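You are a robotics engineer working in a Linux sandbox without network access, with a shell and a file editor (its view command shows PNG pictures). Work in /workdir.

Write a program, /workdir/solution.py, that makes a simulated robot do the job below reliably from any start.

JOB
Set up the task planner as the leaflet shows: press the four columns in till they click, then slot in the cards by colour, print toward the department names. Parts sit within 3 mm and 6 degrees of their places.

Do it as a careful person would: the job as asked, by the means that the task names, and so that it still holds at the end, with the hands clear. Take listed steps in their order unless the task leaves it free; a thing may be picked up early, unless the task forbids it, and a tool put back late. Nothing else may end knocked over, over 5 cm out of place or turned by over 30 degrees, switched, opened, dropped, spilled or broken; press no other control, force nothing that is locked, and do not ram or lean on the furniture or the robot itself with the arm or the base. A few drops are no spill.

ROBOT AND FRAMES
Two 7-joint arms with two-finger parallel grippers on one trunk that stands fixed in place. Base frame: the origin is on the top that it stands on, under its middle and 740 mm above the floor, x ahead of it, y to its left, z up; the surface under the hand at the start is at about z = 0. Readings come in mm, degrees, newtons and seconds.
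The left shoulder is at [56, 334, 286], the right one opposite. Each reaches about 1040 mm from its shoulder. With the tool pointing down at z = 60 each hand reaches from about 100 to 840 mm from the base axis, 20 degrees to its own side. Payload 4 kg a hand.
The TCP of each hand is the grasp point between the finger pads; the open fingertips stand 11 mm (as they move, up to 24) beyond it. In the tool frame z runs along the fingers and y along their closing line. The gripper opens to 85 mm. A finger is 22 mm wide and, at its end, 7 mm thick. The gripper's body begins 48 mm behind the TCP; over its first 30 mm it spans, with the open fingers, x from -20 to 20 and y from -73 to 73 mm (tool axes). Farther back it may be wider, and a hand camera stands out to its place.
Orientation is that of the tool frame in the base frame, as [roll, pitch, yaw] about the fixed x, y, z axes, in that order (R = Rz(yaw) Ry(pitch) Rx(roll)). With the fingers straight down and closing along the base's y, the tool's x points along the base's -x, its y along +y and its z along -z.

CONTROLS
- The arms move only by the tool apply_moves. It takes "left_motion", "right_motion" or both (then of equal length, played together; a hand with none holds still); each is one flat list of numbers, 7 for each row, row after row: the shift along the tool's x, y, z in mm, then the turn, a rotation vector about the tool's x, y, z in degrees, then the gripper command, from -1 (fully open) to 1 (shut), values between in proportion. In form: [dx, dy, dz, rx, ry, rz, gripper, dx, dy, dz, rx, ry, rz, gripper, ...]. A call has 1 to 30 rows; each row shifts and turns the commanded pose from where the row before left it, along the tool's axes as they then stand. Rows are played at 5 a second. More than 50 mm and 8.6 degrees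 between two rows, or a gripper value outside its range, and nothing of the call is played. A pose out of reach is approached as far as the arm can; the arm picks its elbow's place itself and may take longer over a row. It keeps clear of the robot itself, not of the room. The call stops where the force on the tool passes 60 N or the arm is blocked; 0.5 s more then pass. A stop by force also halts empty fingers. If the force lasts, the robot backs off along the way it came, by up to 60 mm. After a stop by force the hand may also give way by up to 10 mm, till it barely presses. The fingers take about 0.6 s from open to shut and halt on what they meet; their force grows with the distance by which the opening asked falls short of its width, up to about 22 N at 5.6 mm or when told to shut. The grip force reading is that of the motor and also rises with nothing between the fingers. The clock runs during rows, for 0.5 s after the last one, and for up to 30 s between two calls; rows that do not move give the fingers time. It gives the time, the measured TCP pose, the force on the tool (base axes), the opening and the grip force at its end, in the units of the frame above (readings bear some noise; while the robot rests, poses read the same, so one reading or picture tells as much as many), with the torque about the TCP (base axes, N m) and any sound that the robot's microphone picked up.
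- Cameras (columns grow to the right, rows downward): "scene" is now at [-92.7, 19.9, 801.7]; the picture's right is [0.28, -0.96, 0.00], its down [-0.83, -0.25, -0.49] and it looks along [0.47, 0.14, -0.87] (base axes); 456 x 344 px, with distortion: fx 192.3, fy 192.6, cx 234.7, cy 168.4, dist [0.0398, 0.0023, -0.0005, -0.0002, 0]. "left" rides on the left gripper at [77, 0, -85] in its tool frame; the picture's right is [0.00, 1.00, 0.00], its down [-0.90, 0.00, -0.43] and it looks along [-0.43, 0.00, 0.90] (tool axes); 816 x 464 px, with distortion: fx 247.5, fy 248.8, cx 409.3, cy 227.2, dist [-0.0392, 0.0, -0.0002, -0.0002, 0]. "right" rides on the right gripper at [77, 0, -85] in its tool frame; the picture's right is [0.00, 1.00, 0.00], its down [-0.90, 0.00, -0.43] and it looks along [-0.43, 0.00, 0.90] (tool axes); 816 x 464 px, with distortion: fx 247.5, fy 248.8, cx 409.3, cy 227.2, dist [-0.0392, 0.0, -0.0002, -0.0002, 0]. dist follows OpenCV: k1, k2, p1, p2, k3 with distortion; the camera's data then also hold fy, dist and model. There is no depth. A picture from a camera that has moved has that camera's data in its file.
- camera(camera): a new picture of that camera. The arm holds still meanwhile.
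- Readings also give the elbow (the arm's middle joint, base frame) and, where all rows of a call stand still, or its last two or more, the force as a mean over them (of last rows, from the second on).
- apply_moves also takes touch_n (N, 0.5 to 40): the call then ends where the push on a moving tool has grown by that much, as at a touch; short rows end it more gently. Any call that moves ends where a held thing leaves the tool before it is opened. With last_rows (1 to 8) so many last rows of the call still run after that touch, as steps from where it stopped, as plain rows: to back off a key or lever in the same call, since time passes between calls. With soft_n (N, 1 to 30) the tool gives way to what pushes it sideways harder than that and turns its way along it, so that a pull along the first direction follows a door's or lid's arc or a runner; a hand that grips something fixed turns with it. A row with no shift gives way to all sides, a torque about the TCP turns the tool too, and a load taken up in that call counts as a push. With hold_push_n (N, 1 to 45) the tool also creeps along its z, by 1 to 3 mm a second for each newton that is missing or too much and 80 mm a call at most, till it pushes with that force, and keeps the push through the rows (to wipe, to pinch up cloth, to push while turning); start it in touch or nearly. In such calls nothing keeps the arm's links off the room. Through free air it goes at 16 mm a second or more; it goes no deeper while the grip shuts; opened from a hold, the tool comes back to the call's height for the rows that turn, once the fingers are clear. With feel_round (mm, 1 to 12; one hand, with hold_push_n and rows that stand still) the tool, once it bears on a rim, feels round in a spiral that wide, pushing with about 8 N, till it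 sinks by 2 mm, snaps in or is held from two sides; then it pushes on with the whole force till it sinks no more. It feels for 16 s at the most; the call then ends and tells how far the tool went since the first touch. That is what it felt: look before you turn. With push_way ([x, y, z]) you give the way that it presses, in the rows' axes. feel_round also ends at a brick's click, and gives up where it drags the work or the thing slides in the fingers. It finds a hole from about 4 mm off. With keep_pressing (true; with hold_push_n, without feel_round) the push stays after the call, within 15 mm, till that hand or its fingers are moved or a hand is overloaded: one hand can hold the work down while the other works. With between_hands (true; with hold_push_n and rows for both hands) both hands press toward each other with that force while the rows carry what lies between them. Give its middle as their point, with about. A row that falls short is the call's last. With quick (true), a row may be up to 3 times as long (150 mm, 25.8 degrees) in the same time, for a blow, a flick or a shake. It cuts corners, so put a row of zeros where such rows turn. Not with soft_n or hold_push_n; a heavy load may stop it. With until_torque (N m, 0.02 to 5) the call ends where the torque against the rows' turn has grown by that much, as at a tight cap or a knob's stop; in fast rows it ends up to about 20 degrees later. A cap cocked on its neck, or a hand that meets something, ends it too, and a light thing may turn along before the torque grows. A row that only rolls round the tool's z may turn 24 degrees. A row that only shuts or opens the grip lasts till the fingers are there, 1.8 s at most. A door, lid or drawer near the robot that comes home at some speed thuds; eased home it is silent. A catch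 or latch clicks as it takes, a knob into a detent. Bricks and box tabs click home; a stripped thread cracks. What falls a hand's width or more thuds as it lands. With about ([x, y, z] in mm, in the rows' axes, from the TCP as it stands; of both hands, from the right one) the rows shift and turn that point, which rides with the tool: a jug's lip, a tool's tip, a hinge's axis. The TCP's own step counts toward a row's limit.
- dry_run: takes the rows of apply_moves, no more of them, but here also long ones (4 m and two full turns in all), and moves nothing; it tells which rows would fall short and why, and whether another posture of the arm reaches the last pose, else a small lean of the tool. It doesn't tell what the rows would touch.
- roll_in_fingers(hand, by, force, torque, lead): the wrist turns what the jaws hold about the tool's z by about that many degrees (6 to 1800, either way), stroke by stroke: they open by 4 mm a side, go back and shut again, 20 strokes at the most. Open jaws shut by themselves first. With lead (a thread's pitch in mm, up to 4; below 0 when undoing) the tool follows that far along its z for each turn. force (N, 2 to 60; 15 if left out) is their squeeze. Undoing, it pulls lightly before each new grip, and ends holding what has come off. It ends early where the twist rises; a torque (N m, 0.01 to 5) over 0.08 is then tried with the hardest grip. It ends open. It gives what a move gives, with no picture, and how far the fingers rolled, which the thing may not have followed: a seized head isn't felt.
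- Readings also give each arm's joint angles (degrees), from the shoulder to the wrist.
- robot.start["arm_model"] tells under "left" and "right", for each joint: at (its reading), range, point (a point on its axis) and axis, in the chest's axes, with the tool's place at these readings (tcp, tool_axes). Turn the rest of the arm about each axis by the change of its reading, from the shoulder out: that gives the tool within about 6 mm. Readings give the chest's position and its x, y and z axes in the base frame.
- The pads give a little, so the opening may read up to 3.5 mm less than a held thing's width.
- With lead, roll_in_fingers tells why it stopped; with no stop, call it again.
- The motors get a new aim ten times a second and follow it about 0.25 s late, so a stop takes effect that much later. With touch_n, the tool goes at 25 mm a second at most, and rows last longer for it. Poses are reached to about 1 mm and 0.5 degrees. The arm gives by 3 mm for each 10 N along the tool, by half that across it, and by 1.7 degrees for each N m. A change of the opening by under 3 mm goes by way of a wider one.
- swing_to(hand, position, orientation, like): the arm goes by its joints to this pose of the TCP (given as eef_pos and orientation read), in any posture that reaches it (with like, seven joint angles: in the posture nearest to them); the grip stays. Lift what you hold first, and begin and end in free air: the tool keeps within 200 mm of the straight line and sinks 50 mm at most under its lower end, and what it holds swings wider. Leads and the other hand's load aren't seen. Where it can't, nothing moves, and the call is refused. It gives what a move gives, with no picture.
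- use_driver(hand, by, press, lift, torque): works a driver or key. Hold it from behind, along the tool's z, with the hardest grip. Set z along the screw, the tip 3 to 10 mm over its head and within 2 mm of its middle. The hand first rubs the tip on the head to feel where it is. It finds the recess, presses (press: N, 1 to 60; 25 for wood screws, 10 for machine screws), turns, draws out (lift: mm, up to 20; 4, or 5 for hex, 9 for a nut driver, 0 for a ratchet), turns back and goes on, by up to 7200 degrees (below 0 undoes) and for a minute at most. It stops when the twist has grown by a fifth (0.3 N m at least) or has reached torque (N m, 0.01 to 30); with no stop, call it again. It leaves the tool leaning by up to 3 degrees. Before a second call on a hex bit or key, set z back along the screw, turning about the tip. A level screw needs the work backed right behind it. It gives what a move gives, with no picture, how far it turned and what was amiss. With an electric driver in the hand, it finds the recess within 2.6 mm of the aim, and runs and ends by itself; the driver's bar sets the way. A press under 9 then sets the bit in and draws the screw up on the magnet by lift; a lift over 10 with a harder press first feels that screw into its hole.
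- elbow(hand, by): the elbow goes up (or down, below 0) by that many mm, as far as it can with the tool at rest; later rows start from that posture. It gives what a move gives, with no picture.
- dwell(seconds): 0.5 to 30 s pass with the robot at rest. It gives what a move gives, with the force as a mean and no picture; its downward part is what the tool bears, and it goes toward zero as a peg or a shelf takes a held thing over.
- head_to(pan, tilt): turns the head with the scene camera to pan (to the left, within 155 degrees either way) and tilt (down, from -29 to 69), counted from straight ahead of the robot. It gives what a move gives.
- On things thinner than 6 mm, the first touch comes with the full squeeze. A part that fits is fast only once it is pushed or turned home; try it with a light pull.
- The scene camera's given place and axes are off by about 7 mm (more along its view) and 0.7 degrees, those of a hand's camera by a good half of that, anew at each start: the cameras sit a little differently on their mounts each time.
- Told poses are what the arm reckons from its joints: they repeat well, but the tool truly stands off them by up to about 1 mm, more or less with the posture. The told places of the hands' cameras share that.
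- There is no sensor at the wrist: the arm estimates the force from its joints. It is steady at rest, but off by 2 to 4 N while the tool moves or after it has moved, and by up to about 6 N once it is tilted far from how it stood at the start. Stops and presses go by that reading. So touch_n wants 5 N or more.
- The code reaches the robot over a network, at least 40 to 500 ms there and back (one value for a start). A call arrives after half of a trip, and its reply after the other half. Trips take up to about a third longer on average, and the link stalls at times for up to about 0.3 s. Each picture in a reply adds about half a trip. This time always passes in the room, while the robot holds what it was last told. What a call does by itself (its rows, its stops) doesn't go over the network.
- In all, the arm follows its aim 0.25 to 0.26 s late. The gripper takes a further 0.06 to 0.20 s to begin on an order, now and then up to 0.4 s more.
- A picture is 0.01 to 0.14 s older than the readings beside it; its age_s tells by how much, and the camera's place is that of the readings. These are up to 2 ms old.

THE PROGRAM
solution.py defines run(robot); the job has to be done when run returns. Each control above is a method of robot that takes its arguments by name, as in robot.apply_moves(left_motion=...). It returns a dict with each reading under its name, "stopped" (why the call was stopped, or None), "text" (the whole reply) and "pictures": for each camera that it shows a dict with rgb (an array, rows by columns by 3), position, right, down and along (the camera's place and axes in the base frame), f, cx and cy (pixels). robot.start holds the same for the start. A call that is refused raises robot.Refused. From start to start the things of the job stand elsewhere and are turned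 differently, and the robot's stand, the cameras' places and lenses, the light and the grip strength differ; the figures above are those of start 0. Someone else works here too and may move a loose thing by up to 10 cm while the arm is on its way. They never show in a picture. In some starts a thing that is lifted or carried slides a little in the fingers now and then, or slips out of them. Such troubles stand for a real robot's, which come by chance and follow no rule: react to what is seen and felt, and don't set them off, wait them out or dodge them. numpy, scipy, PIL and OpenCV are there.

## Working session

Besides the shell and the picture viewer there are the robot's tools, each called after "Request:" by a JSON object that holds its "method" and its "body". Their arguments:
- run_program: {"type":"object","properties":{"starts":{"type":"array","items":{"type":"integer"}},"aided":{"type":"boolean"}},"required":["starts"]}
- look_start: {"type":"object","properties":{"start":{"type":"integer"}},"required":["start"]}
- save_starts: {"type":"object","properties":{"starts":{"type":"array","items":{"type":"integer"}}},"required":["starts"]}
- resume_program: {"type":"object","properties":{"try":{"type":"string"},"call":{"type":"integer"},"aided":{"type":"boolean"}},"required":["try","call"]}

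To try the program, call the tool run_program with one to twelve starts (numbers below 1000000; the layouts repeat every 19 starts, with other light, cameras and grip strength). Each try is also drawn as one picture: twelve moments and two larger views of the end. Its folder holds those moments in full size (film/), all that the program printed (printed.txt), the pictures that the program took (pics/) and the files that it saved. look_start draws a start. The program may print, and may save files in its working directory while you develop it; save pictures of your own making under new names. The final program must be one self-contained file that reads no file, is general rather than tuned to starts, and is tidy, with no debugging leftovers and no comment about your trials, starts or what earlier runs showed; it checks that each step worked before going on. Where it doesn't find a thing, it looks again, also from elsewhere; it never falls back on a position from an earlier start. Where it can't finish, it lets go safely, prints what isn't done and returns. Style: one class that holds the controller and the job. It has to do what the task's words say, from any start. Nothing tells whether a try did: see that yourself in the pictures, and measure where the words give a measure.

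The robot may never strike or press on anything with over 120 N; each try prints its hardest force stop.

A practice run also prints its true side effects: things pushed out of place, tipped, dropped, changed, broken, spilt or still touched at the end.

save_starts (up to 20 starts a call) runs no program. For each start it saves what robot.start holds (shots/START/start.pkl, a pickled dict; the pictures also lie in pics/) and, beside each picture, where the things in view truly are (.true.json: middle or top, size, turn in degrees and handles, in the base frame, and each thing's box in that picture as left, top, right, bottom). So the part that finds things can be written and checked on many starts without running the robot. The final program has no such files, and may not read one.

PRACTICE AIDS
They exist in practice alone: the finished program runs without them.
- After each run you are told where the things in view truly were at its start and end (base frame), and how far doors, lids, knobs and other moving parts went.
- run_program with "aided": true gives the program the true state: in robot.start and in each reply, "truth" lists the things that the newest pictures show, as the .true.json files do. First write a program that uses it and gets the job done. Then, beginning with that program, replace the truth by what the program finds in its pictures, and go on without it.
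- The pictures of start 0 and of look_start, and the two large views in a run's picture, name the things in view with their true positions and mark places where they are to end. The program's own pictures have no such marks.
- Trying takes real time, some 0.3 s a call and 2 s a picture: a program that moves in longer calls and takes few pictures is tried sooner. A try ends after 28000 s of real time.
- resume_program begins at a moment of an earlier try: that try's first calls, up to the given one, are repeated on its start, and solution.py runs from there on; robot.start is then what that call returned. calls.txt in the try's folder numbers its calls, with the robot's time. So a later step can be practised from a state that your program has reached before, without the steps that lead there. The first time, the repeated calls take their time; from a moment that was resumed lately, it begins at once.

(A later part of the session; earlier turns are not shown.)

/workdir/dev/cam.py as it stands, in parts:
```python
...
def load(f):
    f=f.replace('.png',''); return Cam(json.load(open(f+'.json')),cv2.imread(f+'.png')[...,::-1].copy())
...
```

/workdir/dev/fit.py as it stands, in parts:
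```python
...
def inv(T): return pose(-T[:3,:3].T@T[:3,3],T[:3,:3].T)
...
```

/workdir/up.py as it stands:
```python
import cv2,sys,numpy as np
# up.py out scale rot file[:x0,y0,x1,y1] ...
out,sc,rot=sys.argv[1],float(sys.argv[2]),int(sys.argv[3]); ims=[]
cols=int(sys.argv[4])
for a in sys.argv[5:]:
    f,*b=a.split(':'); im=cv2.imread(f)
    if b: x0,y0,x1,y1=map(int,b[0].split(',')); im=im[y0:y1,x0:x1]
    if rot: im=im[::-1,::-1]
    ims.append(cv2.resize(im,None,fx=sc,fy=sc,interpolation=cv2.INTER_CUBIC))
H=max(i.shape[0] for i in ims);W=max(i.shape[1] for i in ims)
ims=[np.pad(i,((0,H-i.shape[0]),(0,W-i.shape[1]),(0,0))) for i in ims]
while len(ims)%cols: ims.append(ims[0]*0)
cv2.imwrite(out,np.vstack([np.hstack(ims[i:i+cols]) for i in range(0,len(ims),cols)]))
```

View /workdir/start0/pics/000_scene.png

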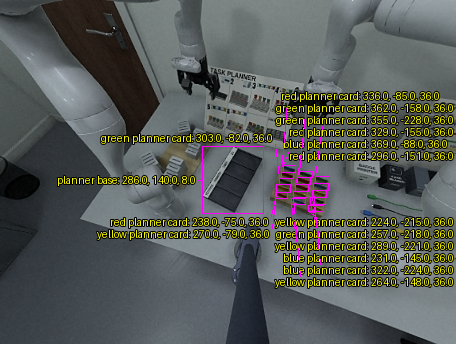

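```bash
cd /workdir && cat t13.py t15.py t8.py; python3 - <<'E'
import pickle,numpy as np
for i in range(19):
    d=pickle.load(open(f'data/s{i}.pkl','rb'))
    b=[t for t in d['truth'] if 'base' in t['name']][0]
    c=np.array([t['centre'] for t in d['truth'] if 'card' in t['name']]); y=[t['yaw'] for t in d['truth'] if 'card' in t['name']]
    print(i,b['centre'],b['yaw'],'rack',c.mean(0).round(),y[0],len(c),[ (l['tag'][:3]) for l in d['log']].__len__())
E
python3 - <<'E'
import pickle,numpy as np
np.set_printoptions(suppress=True,precision=0,linewidth=200)
c=pickle.load(open('/workdir/data/cols.pkl','rb'))
print(type(c),len(c))
for i,x in enumerate(c if not isinstance(c,dict) else c.values()):
    try: print(i,[ (round(s,1),int(T[0,3]),int(T[1,3]),int(np.degrees(np.arctan2(T[1,0],T[0,0])))) for s,T in x])
    except Exception as e: print(i,e,str(x)[:300])
E
```

```text
import sys; sys.path.insert(0,'dev')
from fit import *
sh,xs=pickle.load(open('data/basefit_cam.pkl','rb'))
im=np.full((900,900,3),255,np.uint8); D={}
def put(c,bgr,name):
    c=np.log(np.asarray(c,float)+4); a=c[...,0]-c[...,1]; b=c[...,2]-c[...,1]
    for x,y in zip(a.ravel(),b.ravel()): cv2.circle(im,(int(450+x*200),int(450-y*200)),1,bgr,-1)
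    D.setdefault(name,[]).append(np.c_[a.ravel(),b.ravel(),c.max(-1).ravel()])
for i in range(19):
    d=pickle.load(open(f'data/s{i}.pkl','rb')); V=[mkview(l) for l in d['log']]
    for v in V:
        cam=v.tool@MOUNT@twist(xs[i][:6]); rgb=cv2.GaussianBlur(v.rgb.astype(np.float32),(0,0),.7)
        px=rgb[::4,::4].reshape(-1,3); g=px.mean(1); px=px[(g>np.percentile(g,60))&(np.ptp(px,axis=1)<.25*px.max(1))]; wb=np.median(px/px.mean(1,keepdims=True),0); rgb/=wb
        for t in d['truth']:
            if 'card' not in t['name']: continue
            T=flat(*t['centre'][:2],0,t['yaw']); e=app(inv(T),cam[:3,3])
            if np.linalg.norm(e)>380: continue
            col=t['name'].split()[0]
            for P,nm in (([[-12,0,64.5],[12,0,64.5]],col),([[-18,0,58],[18,0,58]],col),([[34,0,42]],'wood')):
                if nm=='wood' and abs(e[0])>60: continue
                W=app(T,P); uv=project(v,app(inv(cam),W))
                if (uv<3).any() or (uv>[812,460]).any() or hidden(app(inv(v.tool),cam[:3,3]),app(inv(v.tool),W),gripper_boxes(85)).any(): continue
                put(sample(rgb,uv[None]),dict(red=(0,0,255),green=(0,160,0),blue=(255,0,0),yellow=(0,200,220),wood=(0,0,0))[nm],nm)
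cv2.line(im,(450,0),(450,900),(0,0,0)); cv2.line(im,(0,450),(900,450),(0,0,0)); cv2.imwrite('v/a.png',im)
for k,v in D.items(): v=np.vstack(v); print(k,len(v),np.percentile(v,[5,50,95],axis=0).T.tolist())
import sys; sys.path.insert(0,'dev')
from fit import *
from scipy.optimize import minimize
sh,xs=pickle.load(open('data/basefit_cam.pkl','rb'))
def px(u,v,ox=0,oy=0): return [815-(200+(u-ox+.5)/2.2-.5),463-(40+(v-oy+.5)/2.2-.5)]
def sheet(p): return flat(p[0],p[1],p[4],p[2]-90)@twist([0,0,0,90-p[3],0,0])
for i,c in ((11,[px(1284,1286,1012,704),px(1946,1276,1012,704)]),(0,[px(101,606),px(784,603)])):
    d=pickle.load(open(f'data/s{i}.pkl','rb')); V=[mkview(l) for l in d['log']]; C=[v.tool@MOUNT@twist(xs[i][:6]) for v in V]
    r=rays(V[-1],C[-1],c); P=C[-1][:3,3]+r*(0-C[-1][2,3])/r[:,2:]; print(P,np.linalg.norm(P[1]-P[0]))
    p=np.r_[P.mean(0)[:2],np.degrees(np.arctan2(*(P[1]-P[0])[1::-1]))+90,27,0]
    def rect(p,v,cam,s,g):
        U,W=np.meshgrid(np.arange(-225,225,s),np.arange(315,-10,-s)); Q=app(sheet(p),np.stack([U,W,0*U],-1)); q=app(inv(cam),Q); uv=project(v,q)
        ok=(uv>2).all(-1)&(uv<[812,460]).all(-1)&(q[...,2]>20)&~hidden(app(inv(v.tool),cam[:3,3]),app(inv(v.tool),Q.reshape(-1,3)),gripper_boxes(85)).reshape(U.shape)
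        return sample(g,uv),ok
    for bl in (4,2,1):
        G=[cv2.GaussianBlur(np.log(v.grey+5),(0,0),bl)-cv2.GaussianBlur(np.log(v.grey+5),(0,0),bl*3) for v in V]
        def cost(z):
            q=p.copy(); q[[0,2,3]]=z; a,oa=rect(q,V[-1],C[-1],3,G[-1]); t=0
            for n in (1,2,3):
                b,ob=rect(q,V[n],C[n],3,G[n]); o=oa&ob
                if o.sum()>500: t-=np.corrcoef(a[o],b[o])[0,1]
            return t
        z=p[[0,2,3]]; r=minimize(cost,z,method='Nelder-Mead',options=dict(initial_simplex=np.vstack([z,z+np.diag([5,2,2])]),xatol=.05,fatol=1e-4)); p[[0,2,3]]=r.x; print(i,p,r.fun)
    a,o=rect(p,V[-1],C[-1],.4,V[-1].rgb); im=a[...,::-1].copy()
    for x in range(-220,221,20): cv2.putText(im,str(x),(int((x+225)/.4)-12,12),0,.4,(0,0,255)); cv2.line(im,(int((x+225)/.4),14),(int((x+225)/.4),22),(0,0,255))
    for y in range(0,311,20): cv2.putText(im,'-%d'%y,(0,int((315-y)/.4)+4),0,.4,(0,0,255))
    cv2.imwrite(f'v/l{i}.png',im)
import sys,time; sys.path.insert(0,'dev')
from fit import *
sh,xs=pickle.load(open('data/basefit_cam.pkl','rb')); print(np.mean(xs,0),np.std(xs,0)); R=[]
for i in range(19):
    d=pickle.load(open(f'data/s{i}.pkl','rb')); V=[mkview(l) for l in d['log'] if l['tag']=='survey']; C=[v.tool@MOUNT@twist(xs[i][:6]) for v in V]
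    t=time.time(); K=find_columns(V,C); R.append(K)
    print(i,round(time.time()-t,1),[(float(round(s,1)),int(T[0,3]),int(T[1,3]),int(yaw_of(T))) for s,T in K[:6]],'rmin',int(min(np.hypot(T[0,3]-60,T[1,3]-330) for s,T in K[:4])))
pickle.dump(R,open('data/cols.pkl','wb'))
0 [286.0, 140.0, 8.0] 170.0 rack [ 296. -151.   36.] -96.0 15 11
1 [336.0, 153.0, 8.0] -180.0 rack [ 301. -166.   36.] -98.0 15 11
2 [309.0, 110.0, 8.0] -161.0 rack [ 300. -195.   36.] -91.0 15 11
3 [310.0, 167.0, 8.0] -90.0 rack [ 256. -132.   36.] -94.0 15 11
4 [210.0, 529.0, 8.0] -151.0 rack [306. 213.  36.] -96.0 15 12
5 [348.0, 168.0, 8.0] -96.0 rack [ 251. -118.   36.] -84.0 15 11
6 [393.0, 106.0, 8.0] 89.0 rack [ 289. -188.   36.] -89.0 15 11
7 [315.0, 138.0, 8.0] 14.0 rack [ 302. -193.   36.] -91.0 15 11
8 [292.0, 123.0, 8.0] 108.0 rack [ 308. -167.   36.] -88.0 15 11
9 [288.0, 133.0, 8.0] 85.0 rack [ 298. -167.   36.] -88.0 15 11
10 [320.0, 203.0, 8.0] -85.0 rack [265. -75.  36.] -90.0 15 11
11 [364.0, 123.0, 8.0] -85.0 rack [ 307. -171.   36.] -84.0 15 11
12 [327.0, 54.0, 8.0] -94.0 rack [ 315. -225.   36.] -90.0 15 10
13 [281.0, 203.0, 8.0] -88.0 rack [254. -74.  36.] -86.0 15 11
14 [359.0, 123.0, 8.0] -82.0 rack [ 298. -189.   36.] -87.0 15 11
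15 [238.0, 161.0, 8.0] -95.0 rack [ 265. -125.   36.] -90.0 15 11
16 [331.0, 114.0, 8.0] -8.0 rack [ 299. -176.   36.] -88.0 15 11
17 [273.0, 115.0, 8.0] 160.0 rack [ 303. -176.   36.] -84.0 15 11
18 [378.0, 128.0, 8.0] -90.0 rack [ 305. -160.   36.] -91.0 15 11
<class 'list'> 19
0 [(np.float32(2.0), 204, 392, -96), (np.float32(1.6), 227, 513, 143), (np.float32(1.3), 378, 356, -95), (np.float32(0.9), 451, 446, 122)]
1 [(np.float32(2.0), 285, 393, -111), (np.float32(1.1), 468, 481, -20), (np.float32(1.1), 209, 541, 155), (np.float32(0.9), 421, 356, -91)]
2 [(np.float32(1.6), 204, 342, 83), (np.float32(1.6), 152, 440, -98), (np.float32(1.6), 403, 384, -89), (np.float32(1.1), 395, 520, -169)]
3 [(np.float32(2.2), 360, 572, 68), (np.float32(2.0), 373, 408, -89), (np.float32(1.8), 215, 566, 129), (np.float32(1.4), 227, 372, 90)]
4 [(np.float32(2.2), 276, 760, -90), (np.float32(1.8), 420, 759, -90), (np.float32(1.6), 255, 873, 61), (np.float32(0.9), 282, 140, 84), (np.float32(0.9), 335, 756, 89), (np.float32(0.7), 485, 867, -170), (np.float32(0.2), 293, 833, 60), (np.float32(-0.3), 287, 220, -96)]
5 [(np.float32(2.0), 371, 410, -89), (np.float32(1.3), 371, 505, -88), (np.float32(1.1), 158, 486, 130), (np.float32(0.8), 177, 318, -175)]
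6 [(np.float32(1.5), 254, 524, 118), (np.float32(1.4), 266, 362, -85), (np.float32(1.1), 392, 380, -85), (np.float32(1.1), 418, 563, 139), (np.float32(0.6), 327, 375, -85), (np.float32(0.5), 301, -255, -89)]
7 [(np.float32(2.2), 279, 392, -91), (np.float32(1.6), 424, 388, -92), (np.float32(1.2), 339, 397, -91), (np.float32(1.1), 322, 514, -156), (np.float32(1.1), 521, 517, 161)]
8 [(np.float32(1.8), 409, 406, -119), (np.float32(1.6), 211, 380, 108), (np.float32(1.4), 234, 502, 103), (np.float32(1.1), 391, 547, -168)]
9 [(np.float32(1.4), 209, 366, -102), (np.float32(1.4), 292, 507, 71), (np.float32(0.9), 424, 366, -87), (np.float32(0.9), 435, 496, -172), (np.float32(0.7), 311, -235, -87)]
10 [(np.float32(1.4), 346, 499, 114), (np.float32(1.4), 176, 454, -32), (np.float32(1.3), 228, 677, 139), (np.float32(1.0), 283, -11, 90), (np.float32(0.7), 252, -151, 90), (np.float32(0.5), 252, -75, 89)]
11 [(np.float32(1.8), 210, 480, 80), (np.float32(1.7), 209, 328, -20), (np.float32(1.3), 442, 488, -79), (np.float32(1.1), 436, 370, -27), (np.float32(0.7), 326, -238, -84), (np.float32(0.7), 289, -178, -84)]
12 [(np.float32(1.6), 246, 449, -120), (np.float32(1.4), 424, 344, -85), (np.float32(1.4), 414, 509, 32), (np.float32(1.1), 219, 311, -165)]
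13 [(np.float32(2.2), 330, 473, -91), (np.float32(2.2), 336, 565, -92), (np.float32(1.5), 157, 639, 27), (np.float32(1.3), 85, 455, 124), (np.float32(1.0), 269, -5, 93), (np.float32(0.2), 273, -70, 93)]
14 [(np.float32(1.8), 410, 411, -70), (np.float32(1.8), 227, 469, 115), (np.float32(1.4), 238, 328, 90), (np.float32(0.7), 313, -258, -86), (np.float32(0.7), 441, 525, 114), (np.float32(0.0), 249, -121, 92)]
15 [(np.float32(2.2), 332, 410, -98), (np.float32(1.4), 352, 546, -82), (np.float32(1.3), 175, 572, 174)]
16 [(np.float32(1.8), 266, 376, -94), (np.float32(1.1), 411, 363, -95), (np.float32(1.1), 247, 478, 170), (np.float32(1.1), 449, 537, -104), (np.float32(-0.3), 329, 382, -94)]
17 [(np.float32(1.7), 221, 481, -23), (np.float32(1.6), 414, 434, 63), (np.float32(1.4), 374, 323, -98), (np.float32(1.4), 232, 344, -98), (np.float32(-0.1), 310, 327, -98)]
18 [(np.float32(1.4), 212, 357, 98), (np.float32(1.3), 243, 535, -120), (np.float32(1.1), 426, 536, -149), (np.float32(1.1), 421, 358, -89)]
```

```bash
cd /workdir && python3 - <<'E'
import pickle,numpy as np,cv2
d=pickle.load(open('data/s10.pkl','rb'))
ims=[l['pic']['rgb'][::-1,::-1,::-1] for l in d['log']]
print([(l['tag'],np.round(l['pos']).tolist()) for l in d['log']])
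ims.append(ims[0]*0)
cv2.imwrite('v/a.png',np.vstack([np.hstack(ims[i:i+2]) for i in range(0,6,2)]))
cv2.imwrite('v/b.png',np.vstack([np.hstack(ims[i:i+2]) for i in range(6,12,2)]))
E
```

```text
[('survey', [290.0, -150.0, 260.0]), ('survey', [290.0, 20.0, 260.0]), ('survey', [291.0, 190.0, 260.0]), ('survey', [290.0, 359.0, 261.0]), ('survey', [290.0, 529.0, 260.0]), ('survey', [290.0, 701.0, 260.0]), ('cal', [320.0, 203.0, 170.0]), ('cal', [320.0, 203.0, 170.0]), ('cal', [320.0, 203.0, 169.0]), ('cal', [320.0, 203.0, 170.0]), ('leaflet', [380.0, 225.0, 230.0])]
```

View /workdir/v/a.png

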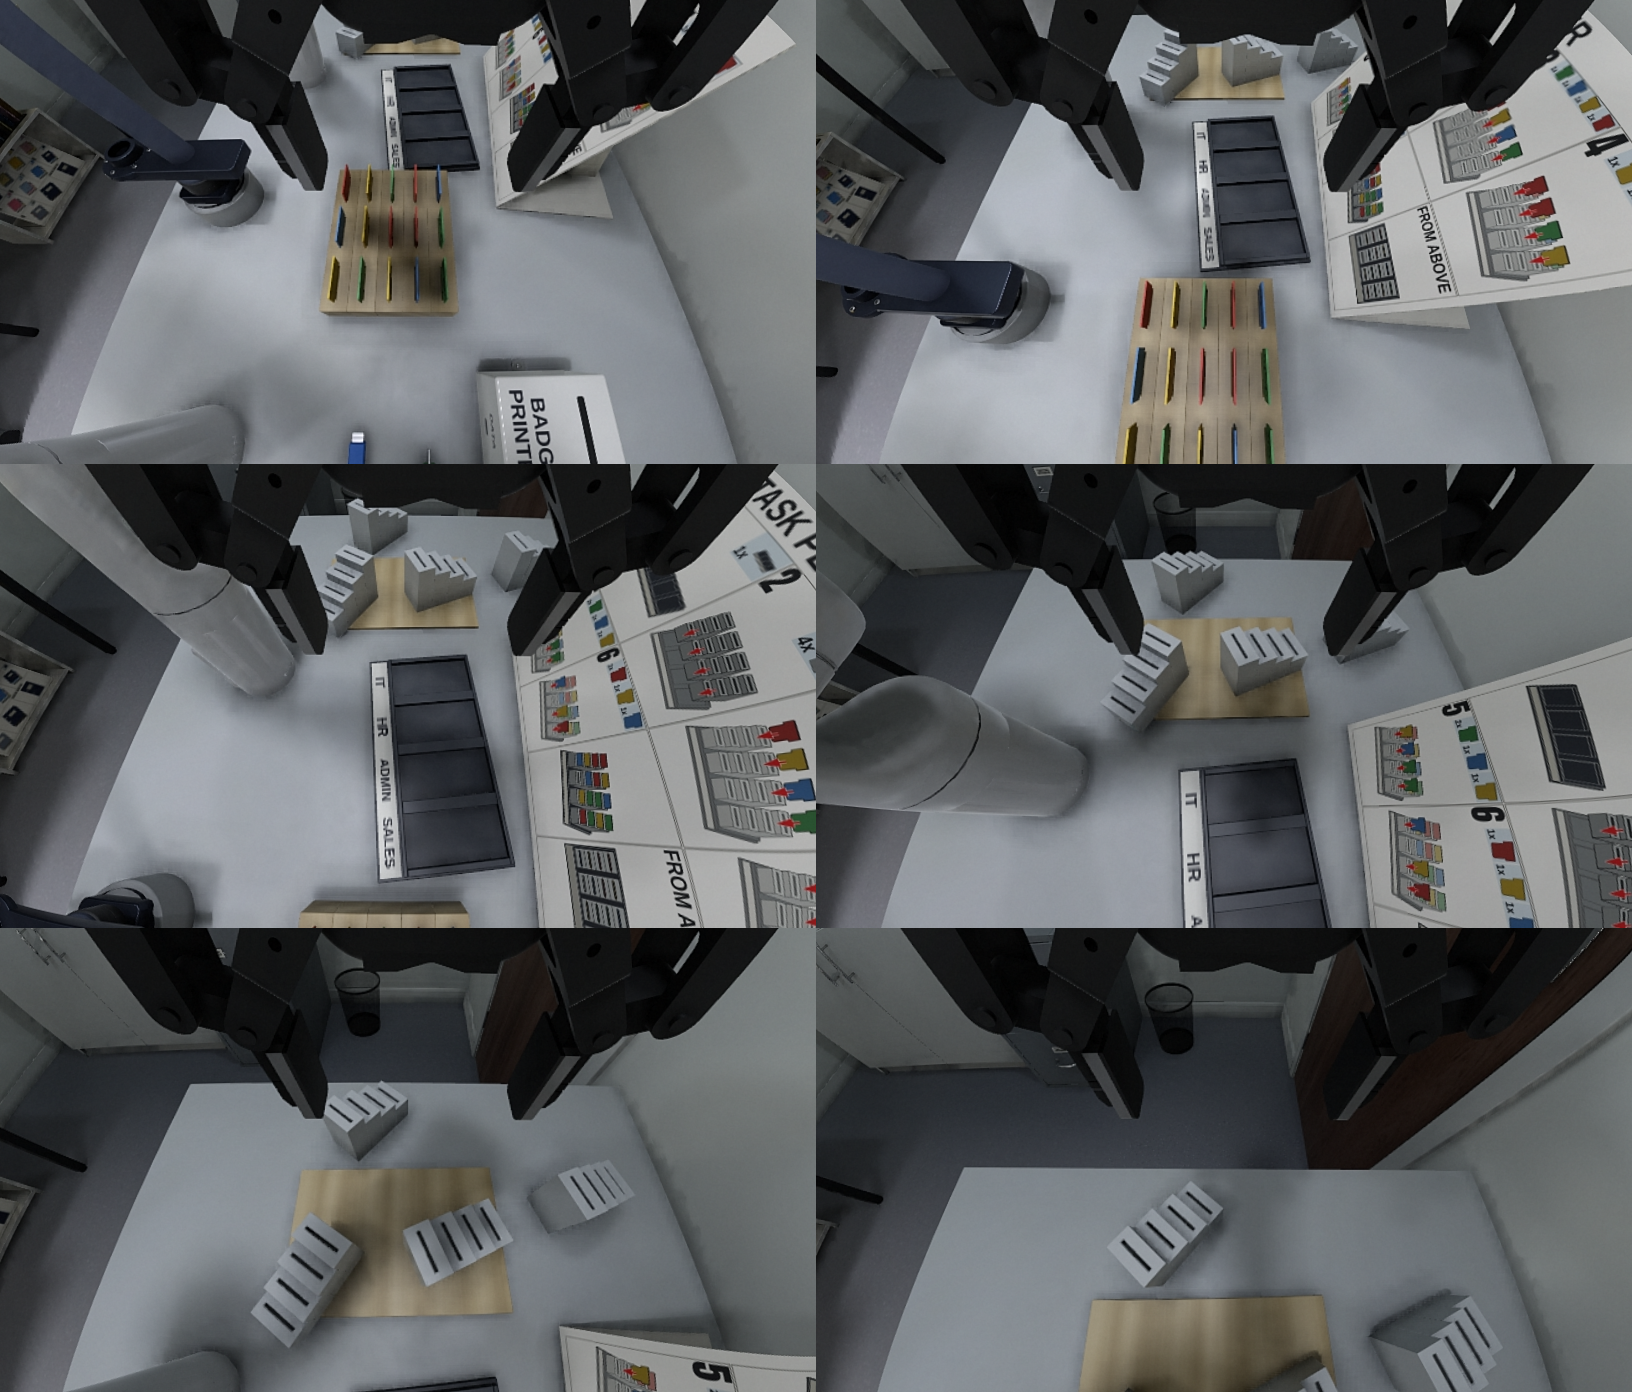

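View /workdir/v/b.png

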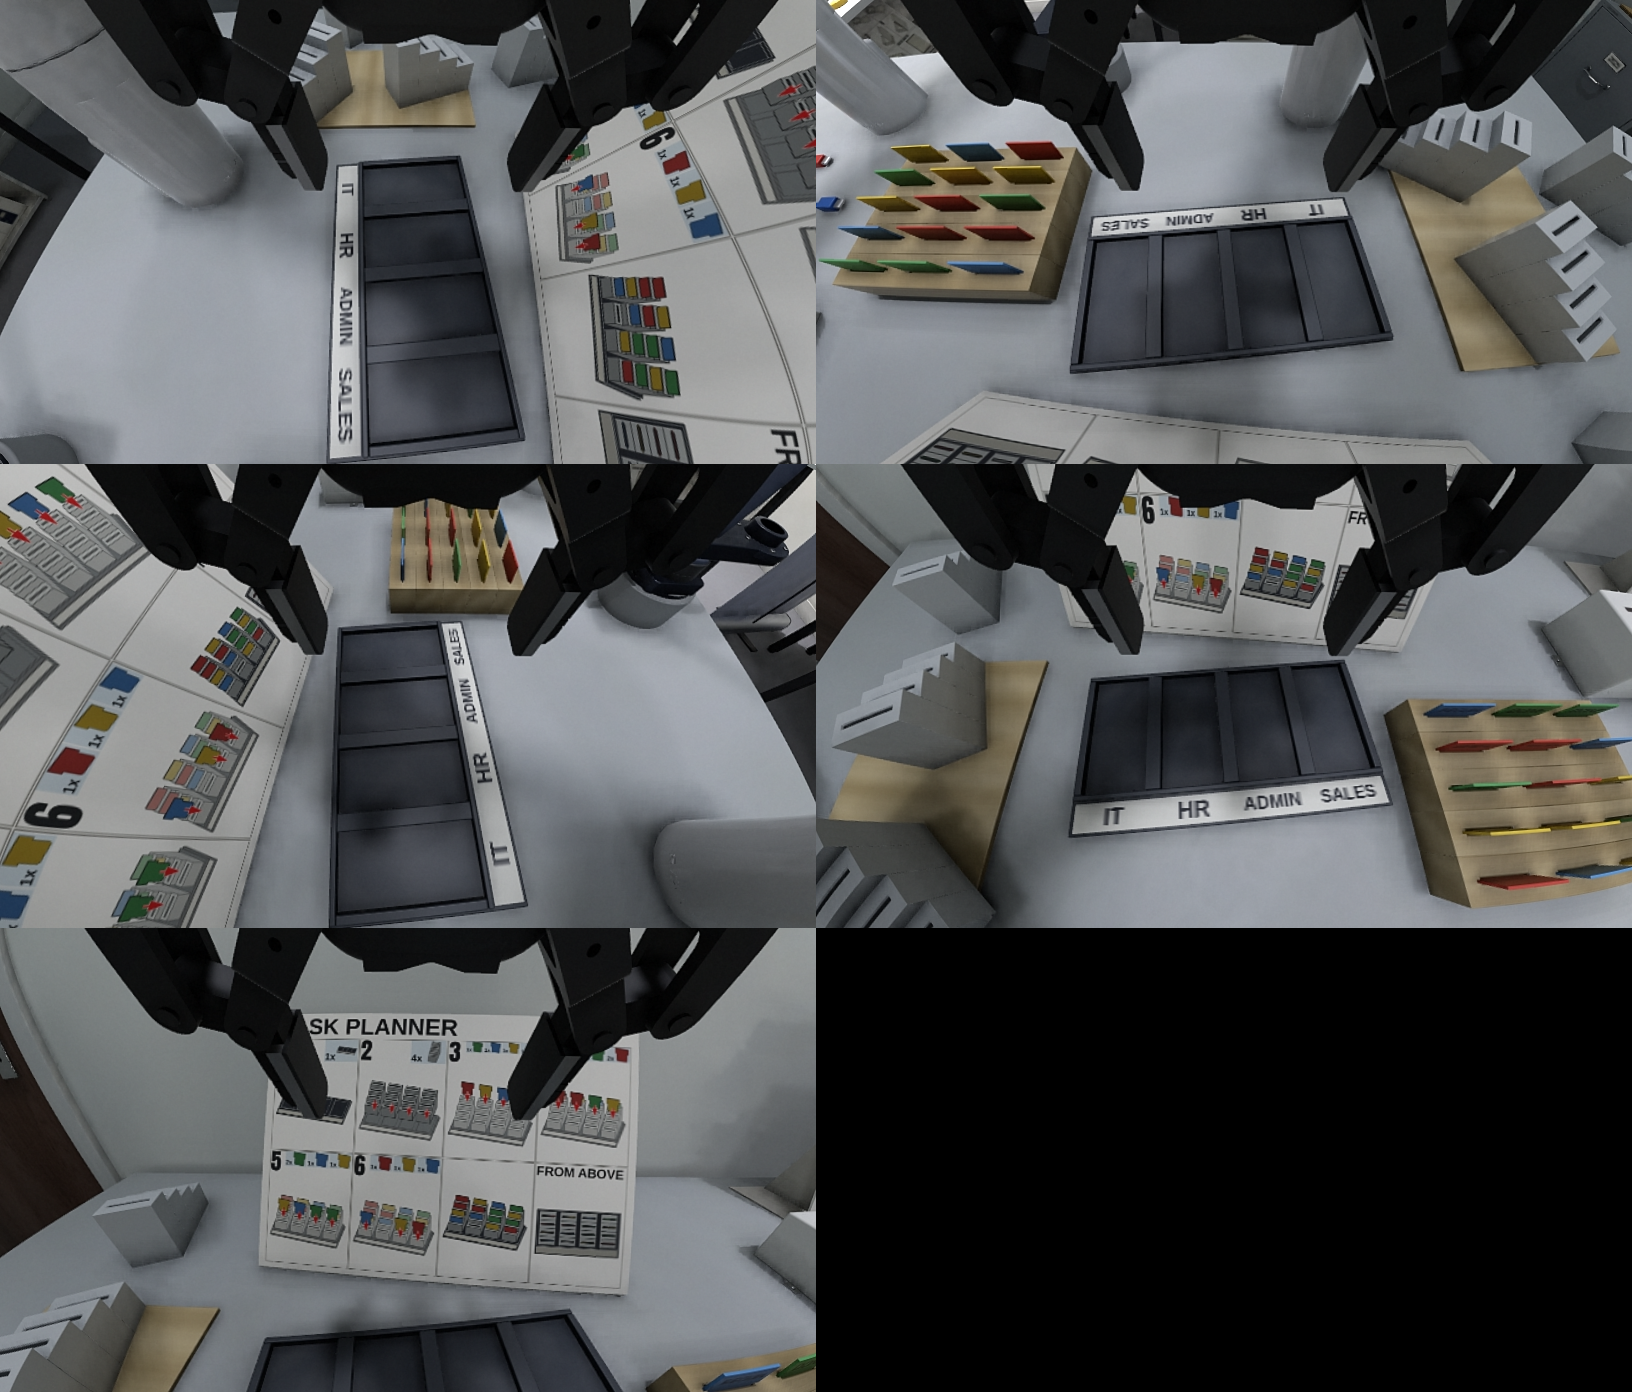

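```bash
cd /workdir && ls runs/009_start0/pics | grep png | tr '\n' ' '; P=runs/009_start0/pics; F=$(ls $P/*left.png | sed -n '2,10p'); python3 up.py v/a.png 2 1 3 $(for f in $F; do echo $f:270,60,550,340; done); python3 up.py v/b.png 2 0 2 shots/4/pics/000_scene.png shots/12/pics/000_scene.png
```

```text
066_left.png 075_left.png 078_left.png 084_left.png 086_left.png 088_left.png 091_left.png 094_left.png 099_left.png 102_left.png 107_left.png 110_left.png 112_left.png 114_left.png 118_left.png 123_left.png 126_left.png 131_left.png 133_left.png 135_left.png 138_left.png 141_left.png 146_left.png 149_left.png 154_left.png 156_left.png 158_left.png 160_left.png 162_left.png 166_left.png 170_left.png 
```

View /workdir/v/a.png

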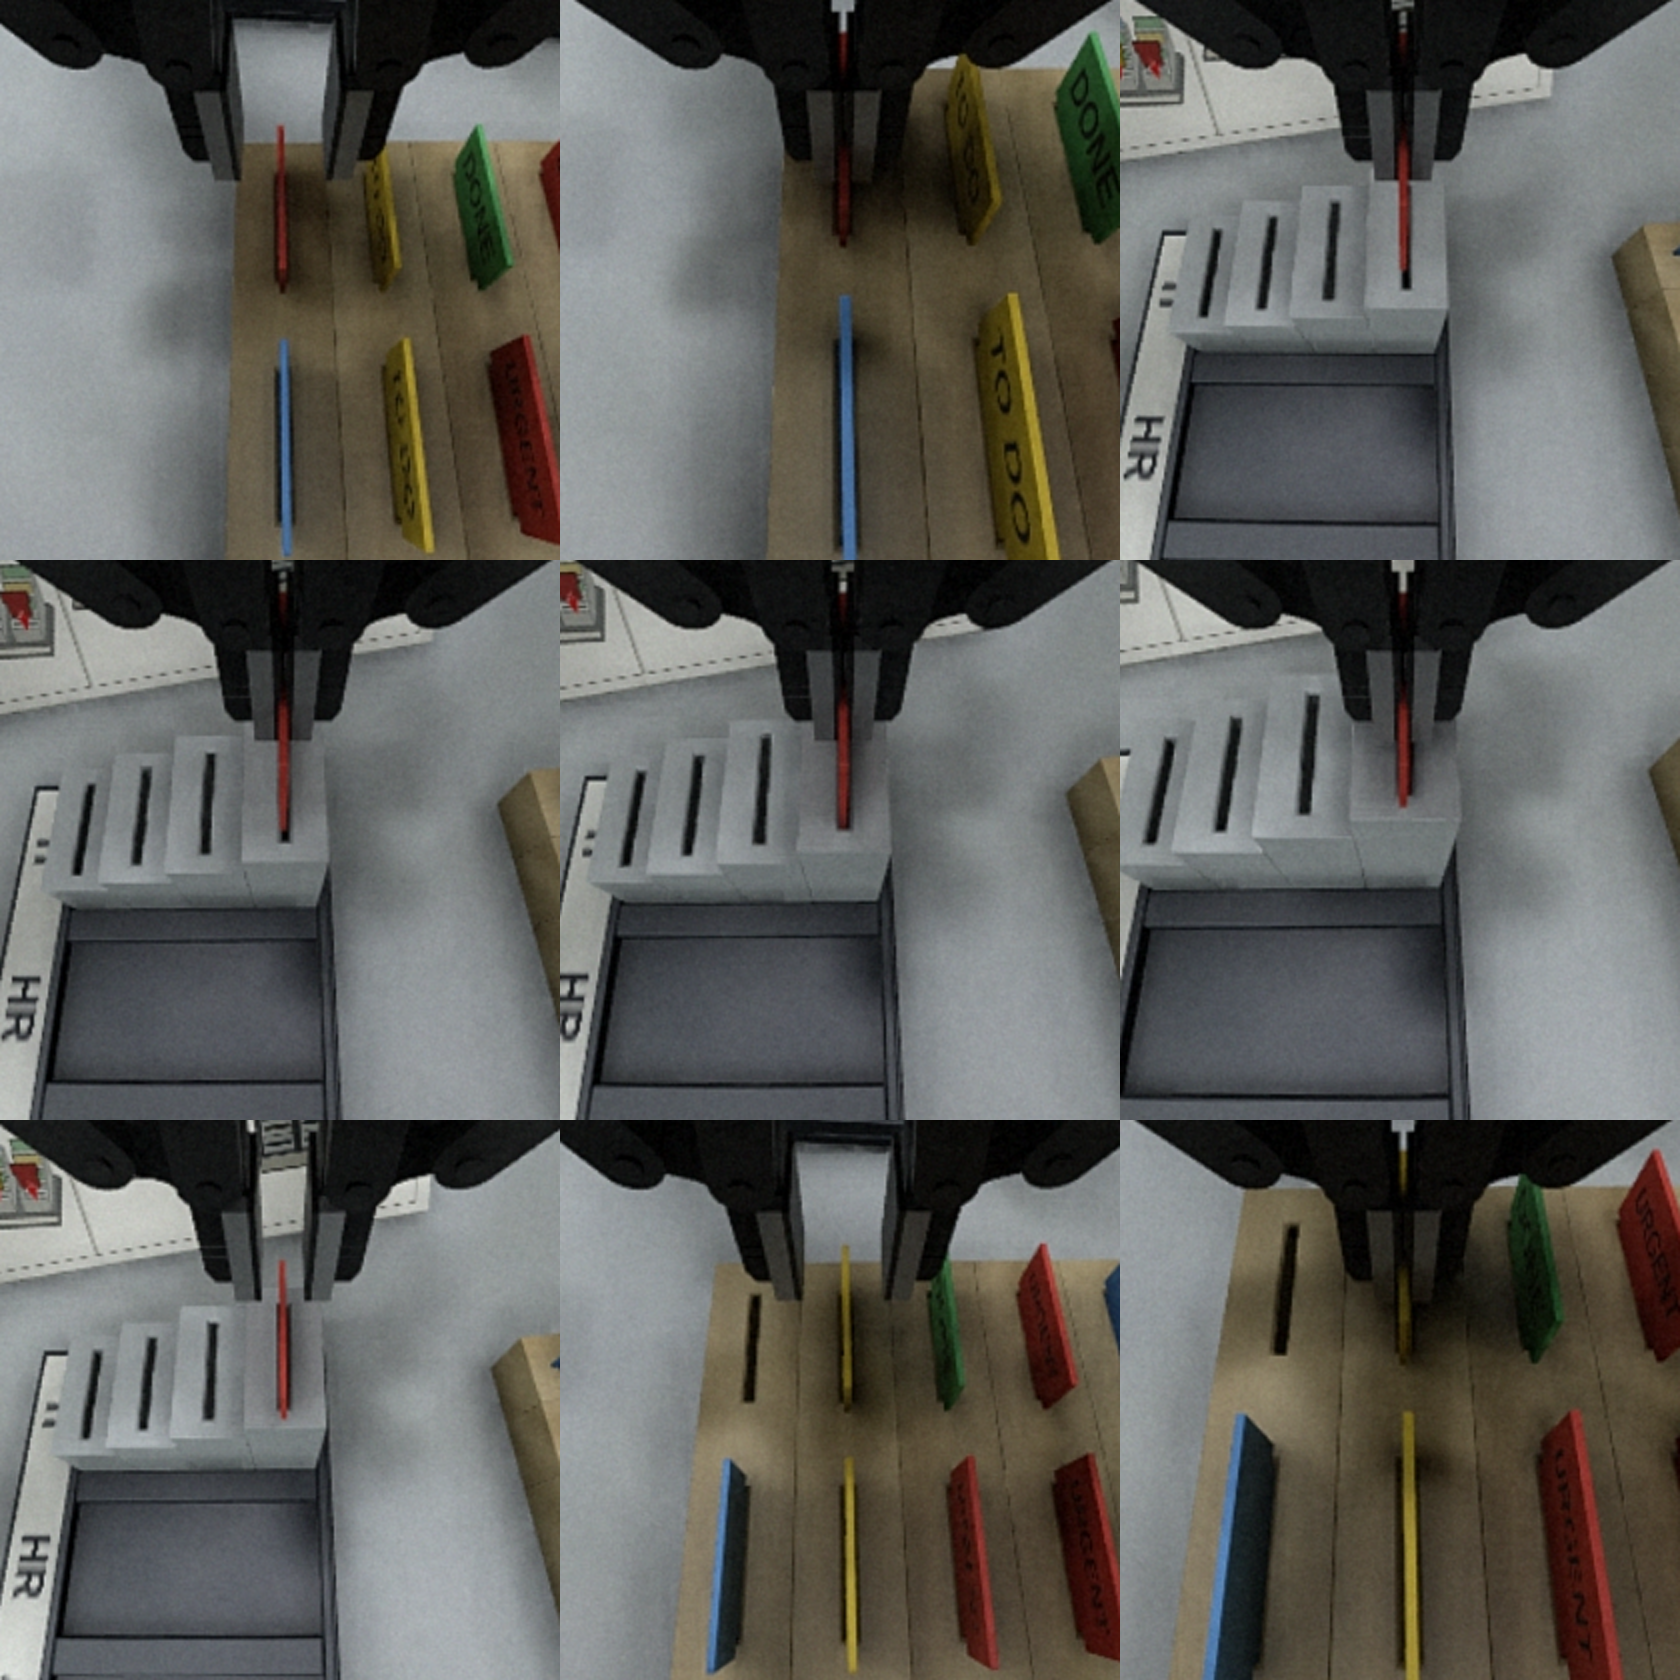

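View /workdir/v/b.png

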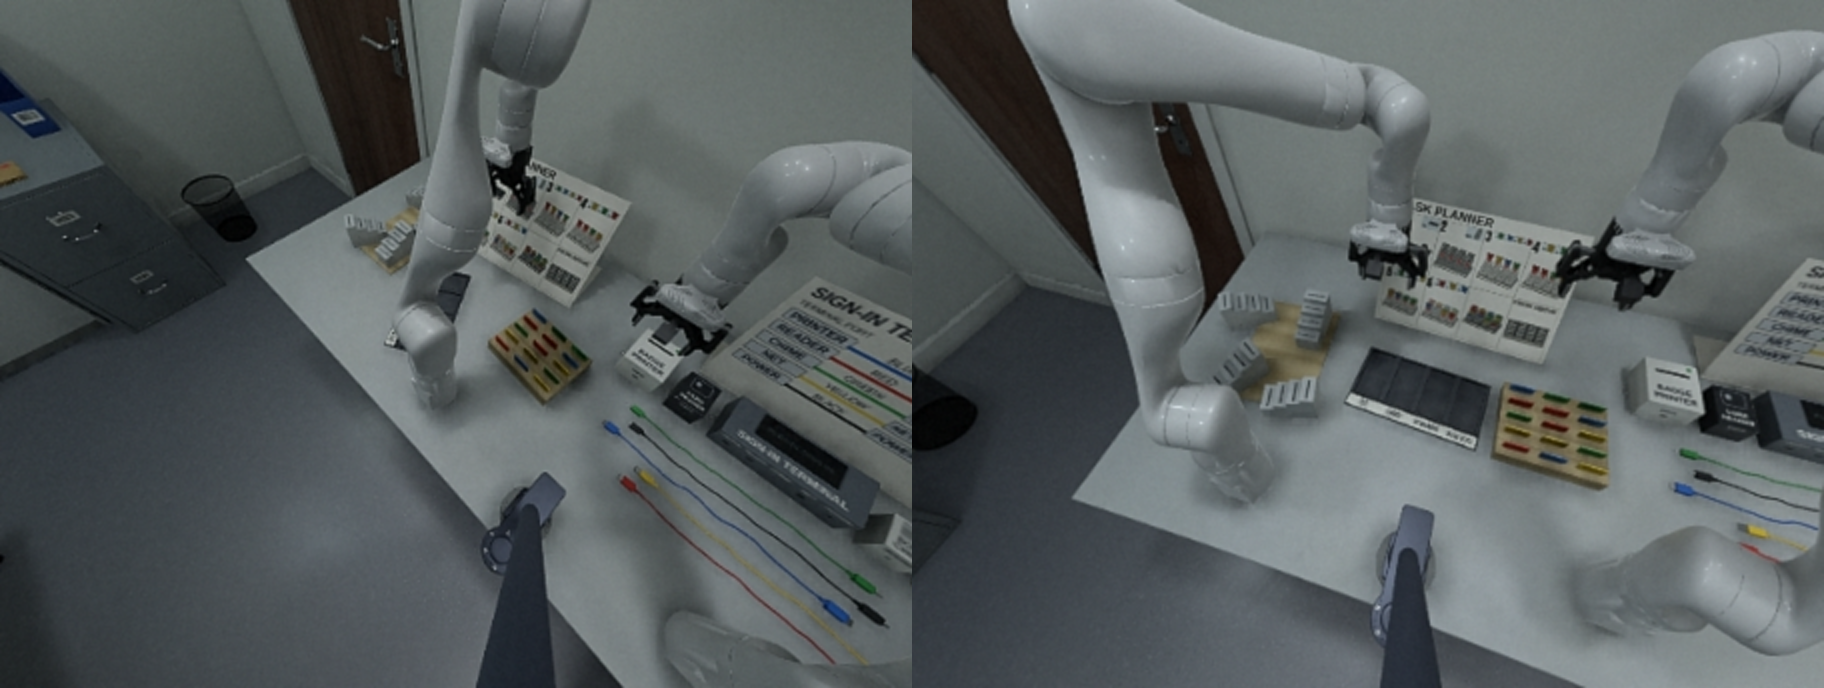

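```bash
cd /workdir && python3 - <<'E'
import pickle,numpy as np
from scipy.spatial.transform import Rotation as R
np.set_printoptions(suppress=True,precision=2,linewidth=200)
print(pickle.load(open('data/colfit.pkl','rb'))[0] if isinstance(pickle.load(open('data/colfit.pkl','rb')),tuple) else str(pickle.load(open('data/colfit.pkl','rb')))[:400])
for i in (0,4,12,7):
    s=pickle.load(open(f'shots/{i}/start.pkl','rb')); m=s['arm_model']['left']
    P=np.array(m['point'])@np.array(s['chest axes'])+s['chest position']; q=np.array(m['at'])
    up=R.from_euler('ZYZ',q[:3]*[-1,1,1],degrees=True); fo=up*R.from_euler('y',q[3],degrees=True); ha=fo*R.from_euler('ZYZ',q[4:],degrees=True)
    S=np.r_[P[0,:2],P[1,2]]; l=[np.linalg.norm(P[3]-P[1]),np.linalg.norm(P[5]-P[3]),np.linalg.norm(s['left_eef_pos']-P[5])]
    p=S+up.apply([0,0,l[0]])+fo.apply([0,0,l[1]])+ha.apply([0,0,l[2]])
    print(S,l,p-s['left_eef_pos'],(ha.inv()*R.from_euler('xyz',s['left_orientation'],degrees=True)).as_rotvec(degrees=True))
    pic=s['pictures']['left']; print({k:v for k,v in pic.items() if k!='rgb'})
print([k for k in s])
E
grep -n "dry_run" -A2 runs/010_start0/calls.txt | head -10; tail -30 runs/010_start0/printed.txt | cut -c1-420
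```

```text
[[array([[ -0.12,   0.99,   0.  , 205.38],
       [ -0.99,  -0.12,  -0.  , 388.75],
       [ -0.  ,  -0.  ,   1.  ,   8.73],
       [  0.  ,   0.  ,   0.  ,   1.  ]]), array([[ -0.8 ,  -0.6 ,  -0.01, 228.95],
       [  0.6 ,  -0.8 ,   0.01, 512.4 ],
       [ -0.01,  -0.  ,   1.  ,   7.54],
       [  0.  ,   0.  ,   0.  ,   1.  ]]), array([[ -0.12,   0.99,   0.01, 377.58],
       [ -0.99,  -0.12,  
[ 59.87 330.02 285.8 ] [np.float64(420.87504538840795), np.float64(314.4385073507887), np.float64(309.40017175339)] [11.91  3.   -4.22] [  0.07   0.09 179.97]
{'position': array([366.9, 311.7, 376.4]), 'right': array([-0.,  1.,  0.]), 'down': array([0.9 , 0.  , 0.43]), 'along': array([ 0.43,  0.  , -0.9 ]), 'f': 247.5, 'cx': 409.3, 'cy': 227.2, 'fy': 248.8, 'dist': array([-0.04,  0.  , -0.  , -0.  ,  0.  ]), 'model': 'radial', 'age_s': 0.046}
[ 59.87 329.92 285.7 ] [np.float64(420.782229088429), np.float64(314.4086889357735), np.float64(309.3002964579168)] [-8.53 -1.15  3.32] [ -0.01  -0.03 179.95]
{'position': array([378.5, 486.9, 332.4]), 'right': array([-0.,  1.,  0.]), 'down': array([ 0.9 , -0.  ,  0.43]), 'along': array([ 0.43,  0.  , -0.9 ]), 'f': 247.5, 'cx': 409.3, 'cy': 227.2, 'fy': 248.8, 'dist': array([-0.04,  0.  , -0.  , -0.  ,  0.  ]), 'model': 'radial', 'age_s': 0.032}
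[ 59.97 330.22 285.9 ] [np.float64(420.82225961260554), np.float64(314.4712760812778), np.float64(309.70070884786554)] [ 9.03 -1.28 -3.63] [  0.07  -0.06 179.99]
{'position': array([353.3, 164.9, 328.2]), 'right': array([-0.,  1., -0.]), 'down': array([0.9 , 0.  , 0.43]), 'along': array([ 0.43, -0.  , -0.9 ]), 'f': 247.5, 'cx': 409.3, 'cy': 227.2, 'fy': 248.8, 'dist': array([-0.04,  0.  , -0.  , -0.  ,  0.  ]), 'model': 'radial', 'age_s': 0.038}
[ 59.77 330.02 285.9 ] [np.float64(420.83437000024605), np.float64(314.4647915973882), np.float64(309.70039583257886)] [11.96 -0.02 -5.86] [ -0.07  -0.06 179.99]
{'position': array([401.2, 259.2, 361.5]), 'right': array([-0.,  1.,  0.]), 'down': array([0.9 , 0.  , 0.43]), 'along': array([ 0.43,  0.  , -0.9 ]), 'f': 247.5, 'cx': 409.3, 'cy': 227.2, 'fy': 248.8, 'dist': array([-0.04,  0.  , -0.  , -0.  ,  0.  ]), 'model': 'radial', 'age_s': 0.049}
['stopped', 'text', 't', 'left_eef_pos', 'left_orientation', 'left_contact_force', 'left_torque', 'left_opening', 'left_gripper_force', 'left_joint angles', 'left_elbow', 'right_eef_pos', 'right_orientation', 'right_contact_force', 'right_torque', 'right_opening', 'right_gripper_force', 'right_joint angles', 'right_elbow', 'chest position', 'chest axes', 'head pan, tilt', 'pictures', 'arm_model']
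1:1 0.2 s dry_run
2:2 0.6 s dry_run
3:3 0.9 s dry_run
4-4 3.4 s swing_to
5:5 3.7 s dry_run
6-6 5.9 s swing_to
7:7 6.2 s dry_run
8-8 7.3 s swing_to
9:9 7.7 s dry_run
10-10 9.0 s swing_to
{'stopped': None, 'text': 'every row is in reach', 'every row is in reach': '', 'truth': [{'name': 'planner base', 'centre': [286.0, 140.0, 8.0], 'size': [296.0, 159.0, 16.0], 'yaw': 170.0, 'tilt': 0, 'foot_top_z': [0.0, 16.0]}, {'name': 'red planner card', 'centre': [296.0, -151.0, 36.0], 'size': [50.0, 2.0, 58.0], 'yaw': -96.0, 'tilt': 0, 'foot_top_z': [7.0, 65.0]}, {'name': 'yellow planner card', 'centre': [224.0,
{'stopped': None, 'text': 'left hand would fall short: row 2 (row 2: joint 4 at its end (1 is at the shoulder); short by 102.0 mm and 0.0 degrees; no clear posture reaches the last pose from here)', 'left hand would fall short': 'row 2 (row 2: joint 4 at its end (1 is at the shoulder); short by 102.0 mm and 0.0 degrees; no clear posture reaches the last pose from here)', 'truth': [{'name': 'planner base', 'centre': [
{'stopped': None, 'text': 'left hand would fall short: row 1, 2 (row 1: joint 6, 7 at its end (1 is at the shoulder); short by 2.0 mm and 103.0 degrees; another posture of the arm reaches the last pose)', 'left hand would fall short': 'row 1, 2 (row 1: joint 6, 7 at its end (1 is at the shoulder); short by 2.0 mm and 103.0 degrees; another posture of the arm reaches the last pose)', 'truth': [{'name': 'planner base',
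swing t 3.4 at [320.  329.7 190.1] err [ 0.  -0.3  0.1] [ 0.26 -0.12  0.2 ] F [ 0.5 -2.6 -0.1] Tq [0.17, 0.06, 0.1] o 85.3 0.0 {}
200 0 [-55.0, 8.4, -60.0, 126.6, 9.9, 49.5, 148.7] left hand would fall short: row 2 (row 2: joint 4 at its end (1 is at the shoulder); short by 29.0 mm and 0.0 degrees; no clear posture reaches the last pose from here; it does with the tool turned by [-14.0, 6.0, 0.0] degrees about the base axes)
swing t 5.9 at [320.2 329.8 190.4] err [ 0.2 -0.2  0.4] [-0.09 -0.03 -0.07] F [ 0.3 -0.3  1.9] Tq [-0.14, -0.03, 0.12] o 85.3 0.0 {}
170 -20 [-48.9, 29.6, -60.2, 112.5, 15.8, 70.6, 140.6] every row is in reach
swing t 7.3 at [320.  330.  190.2] err [0.  0.  0.2] [-0.09 -0.03 -0.07] F [0.3 0.1 1.5] Tq [-0.18, 0.04, 0.07] o 85.3 0.0 {}
140 -20 [-48.9, 29.6, -60.2, 112.6, 15.9, 70.6, 140.6] every row is in reach
swing t 9.0 at [320.1 329.9 190.3] err [ 0.1 -0.1  0.3] [0.14 0.16 0.02] F [ 1.  -0.8  2.2] Tq [-0.04, 0.09, 0.07] o 85.3 0.0 {}
120 -25 [-47.3, 34.3, -59.9, 109.1, 16.3, 75.6, 139.2] every row is in reach
swing t 10.9 at [320.5 329.8 189.6] err [ 0.5 -0.2 -0.4] [ 0.07 -0.19  0.1 ] F [1.8 1.1 2.2] Tq [-0.3, 0.17, 0.14] o 85.3 0.1 {}
120 -35 [-45.2, 43.2, -60.1, 103.0, 16.5, 84.3, 137.0] every row is in reach
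swing t 12.8 at [320.3 330.1 189.7] err [ 0.3  0.1 -0.3] [-0.1   0.07 -0.03] F [0.7 1.  2.8] Tq [-0.2, -0.11, 0.18] o 85.3 0.1 {}
110 -45 [-43.4, 51.9, -60.0, 96.9, 15.9, 92.9, 135.1] every row is in reach
swing t 21.8 at [320.3 329.9 190.3] err [ 0.3 -0.1  0.3] [ 0.09  0.03 -0.04] F [0.4 0.  2.7] Tq [-0.15, -0.1, 0.13] o 85.3 0.1 {}
120 25 [-17.4, 21.8, -14.0, 110.1, -1.8, 72.7, -15.8] every row is in reach
```

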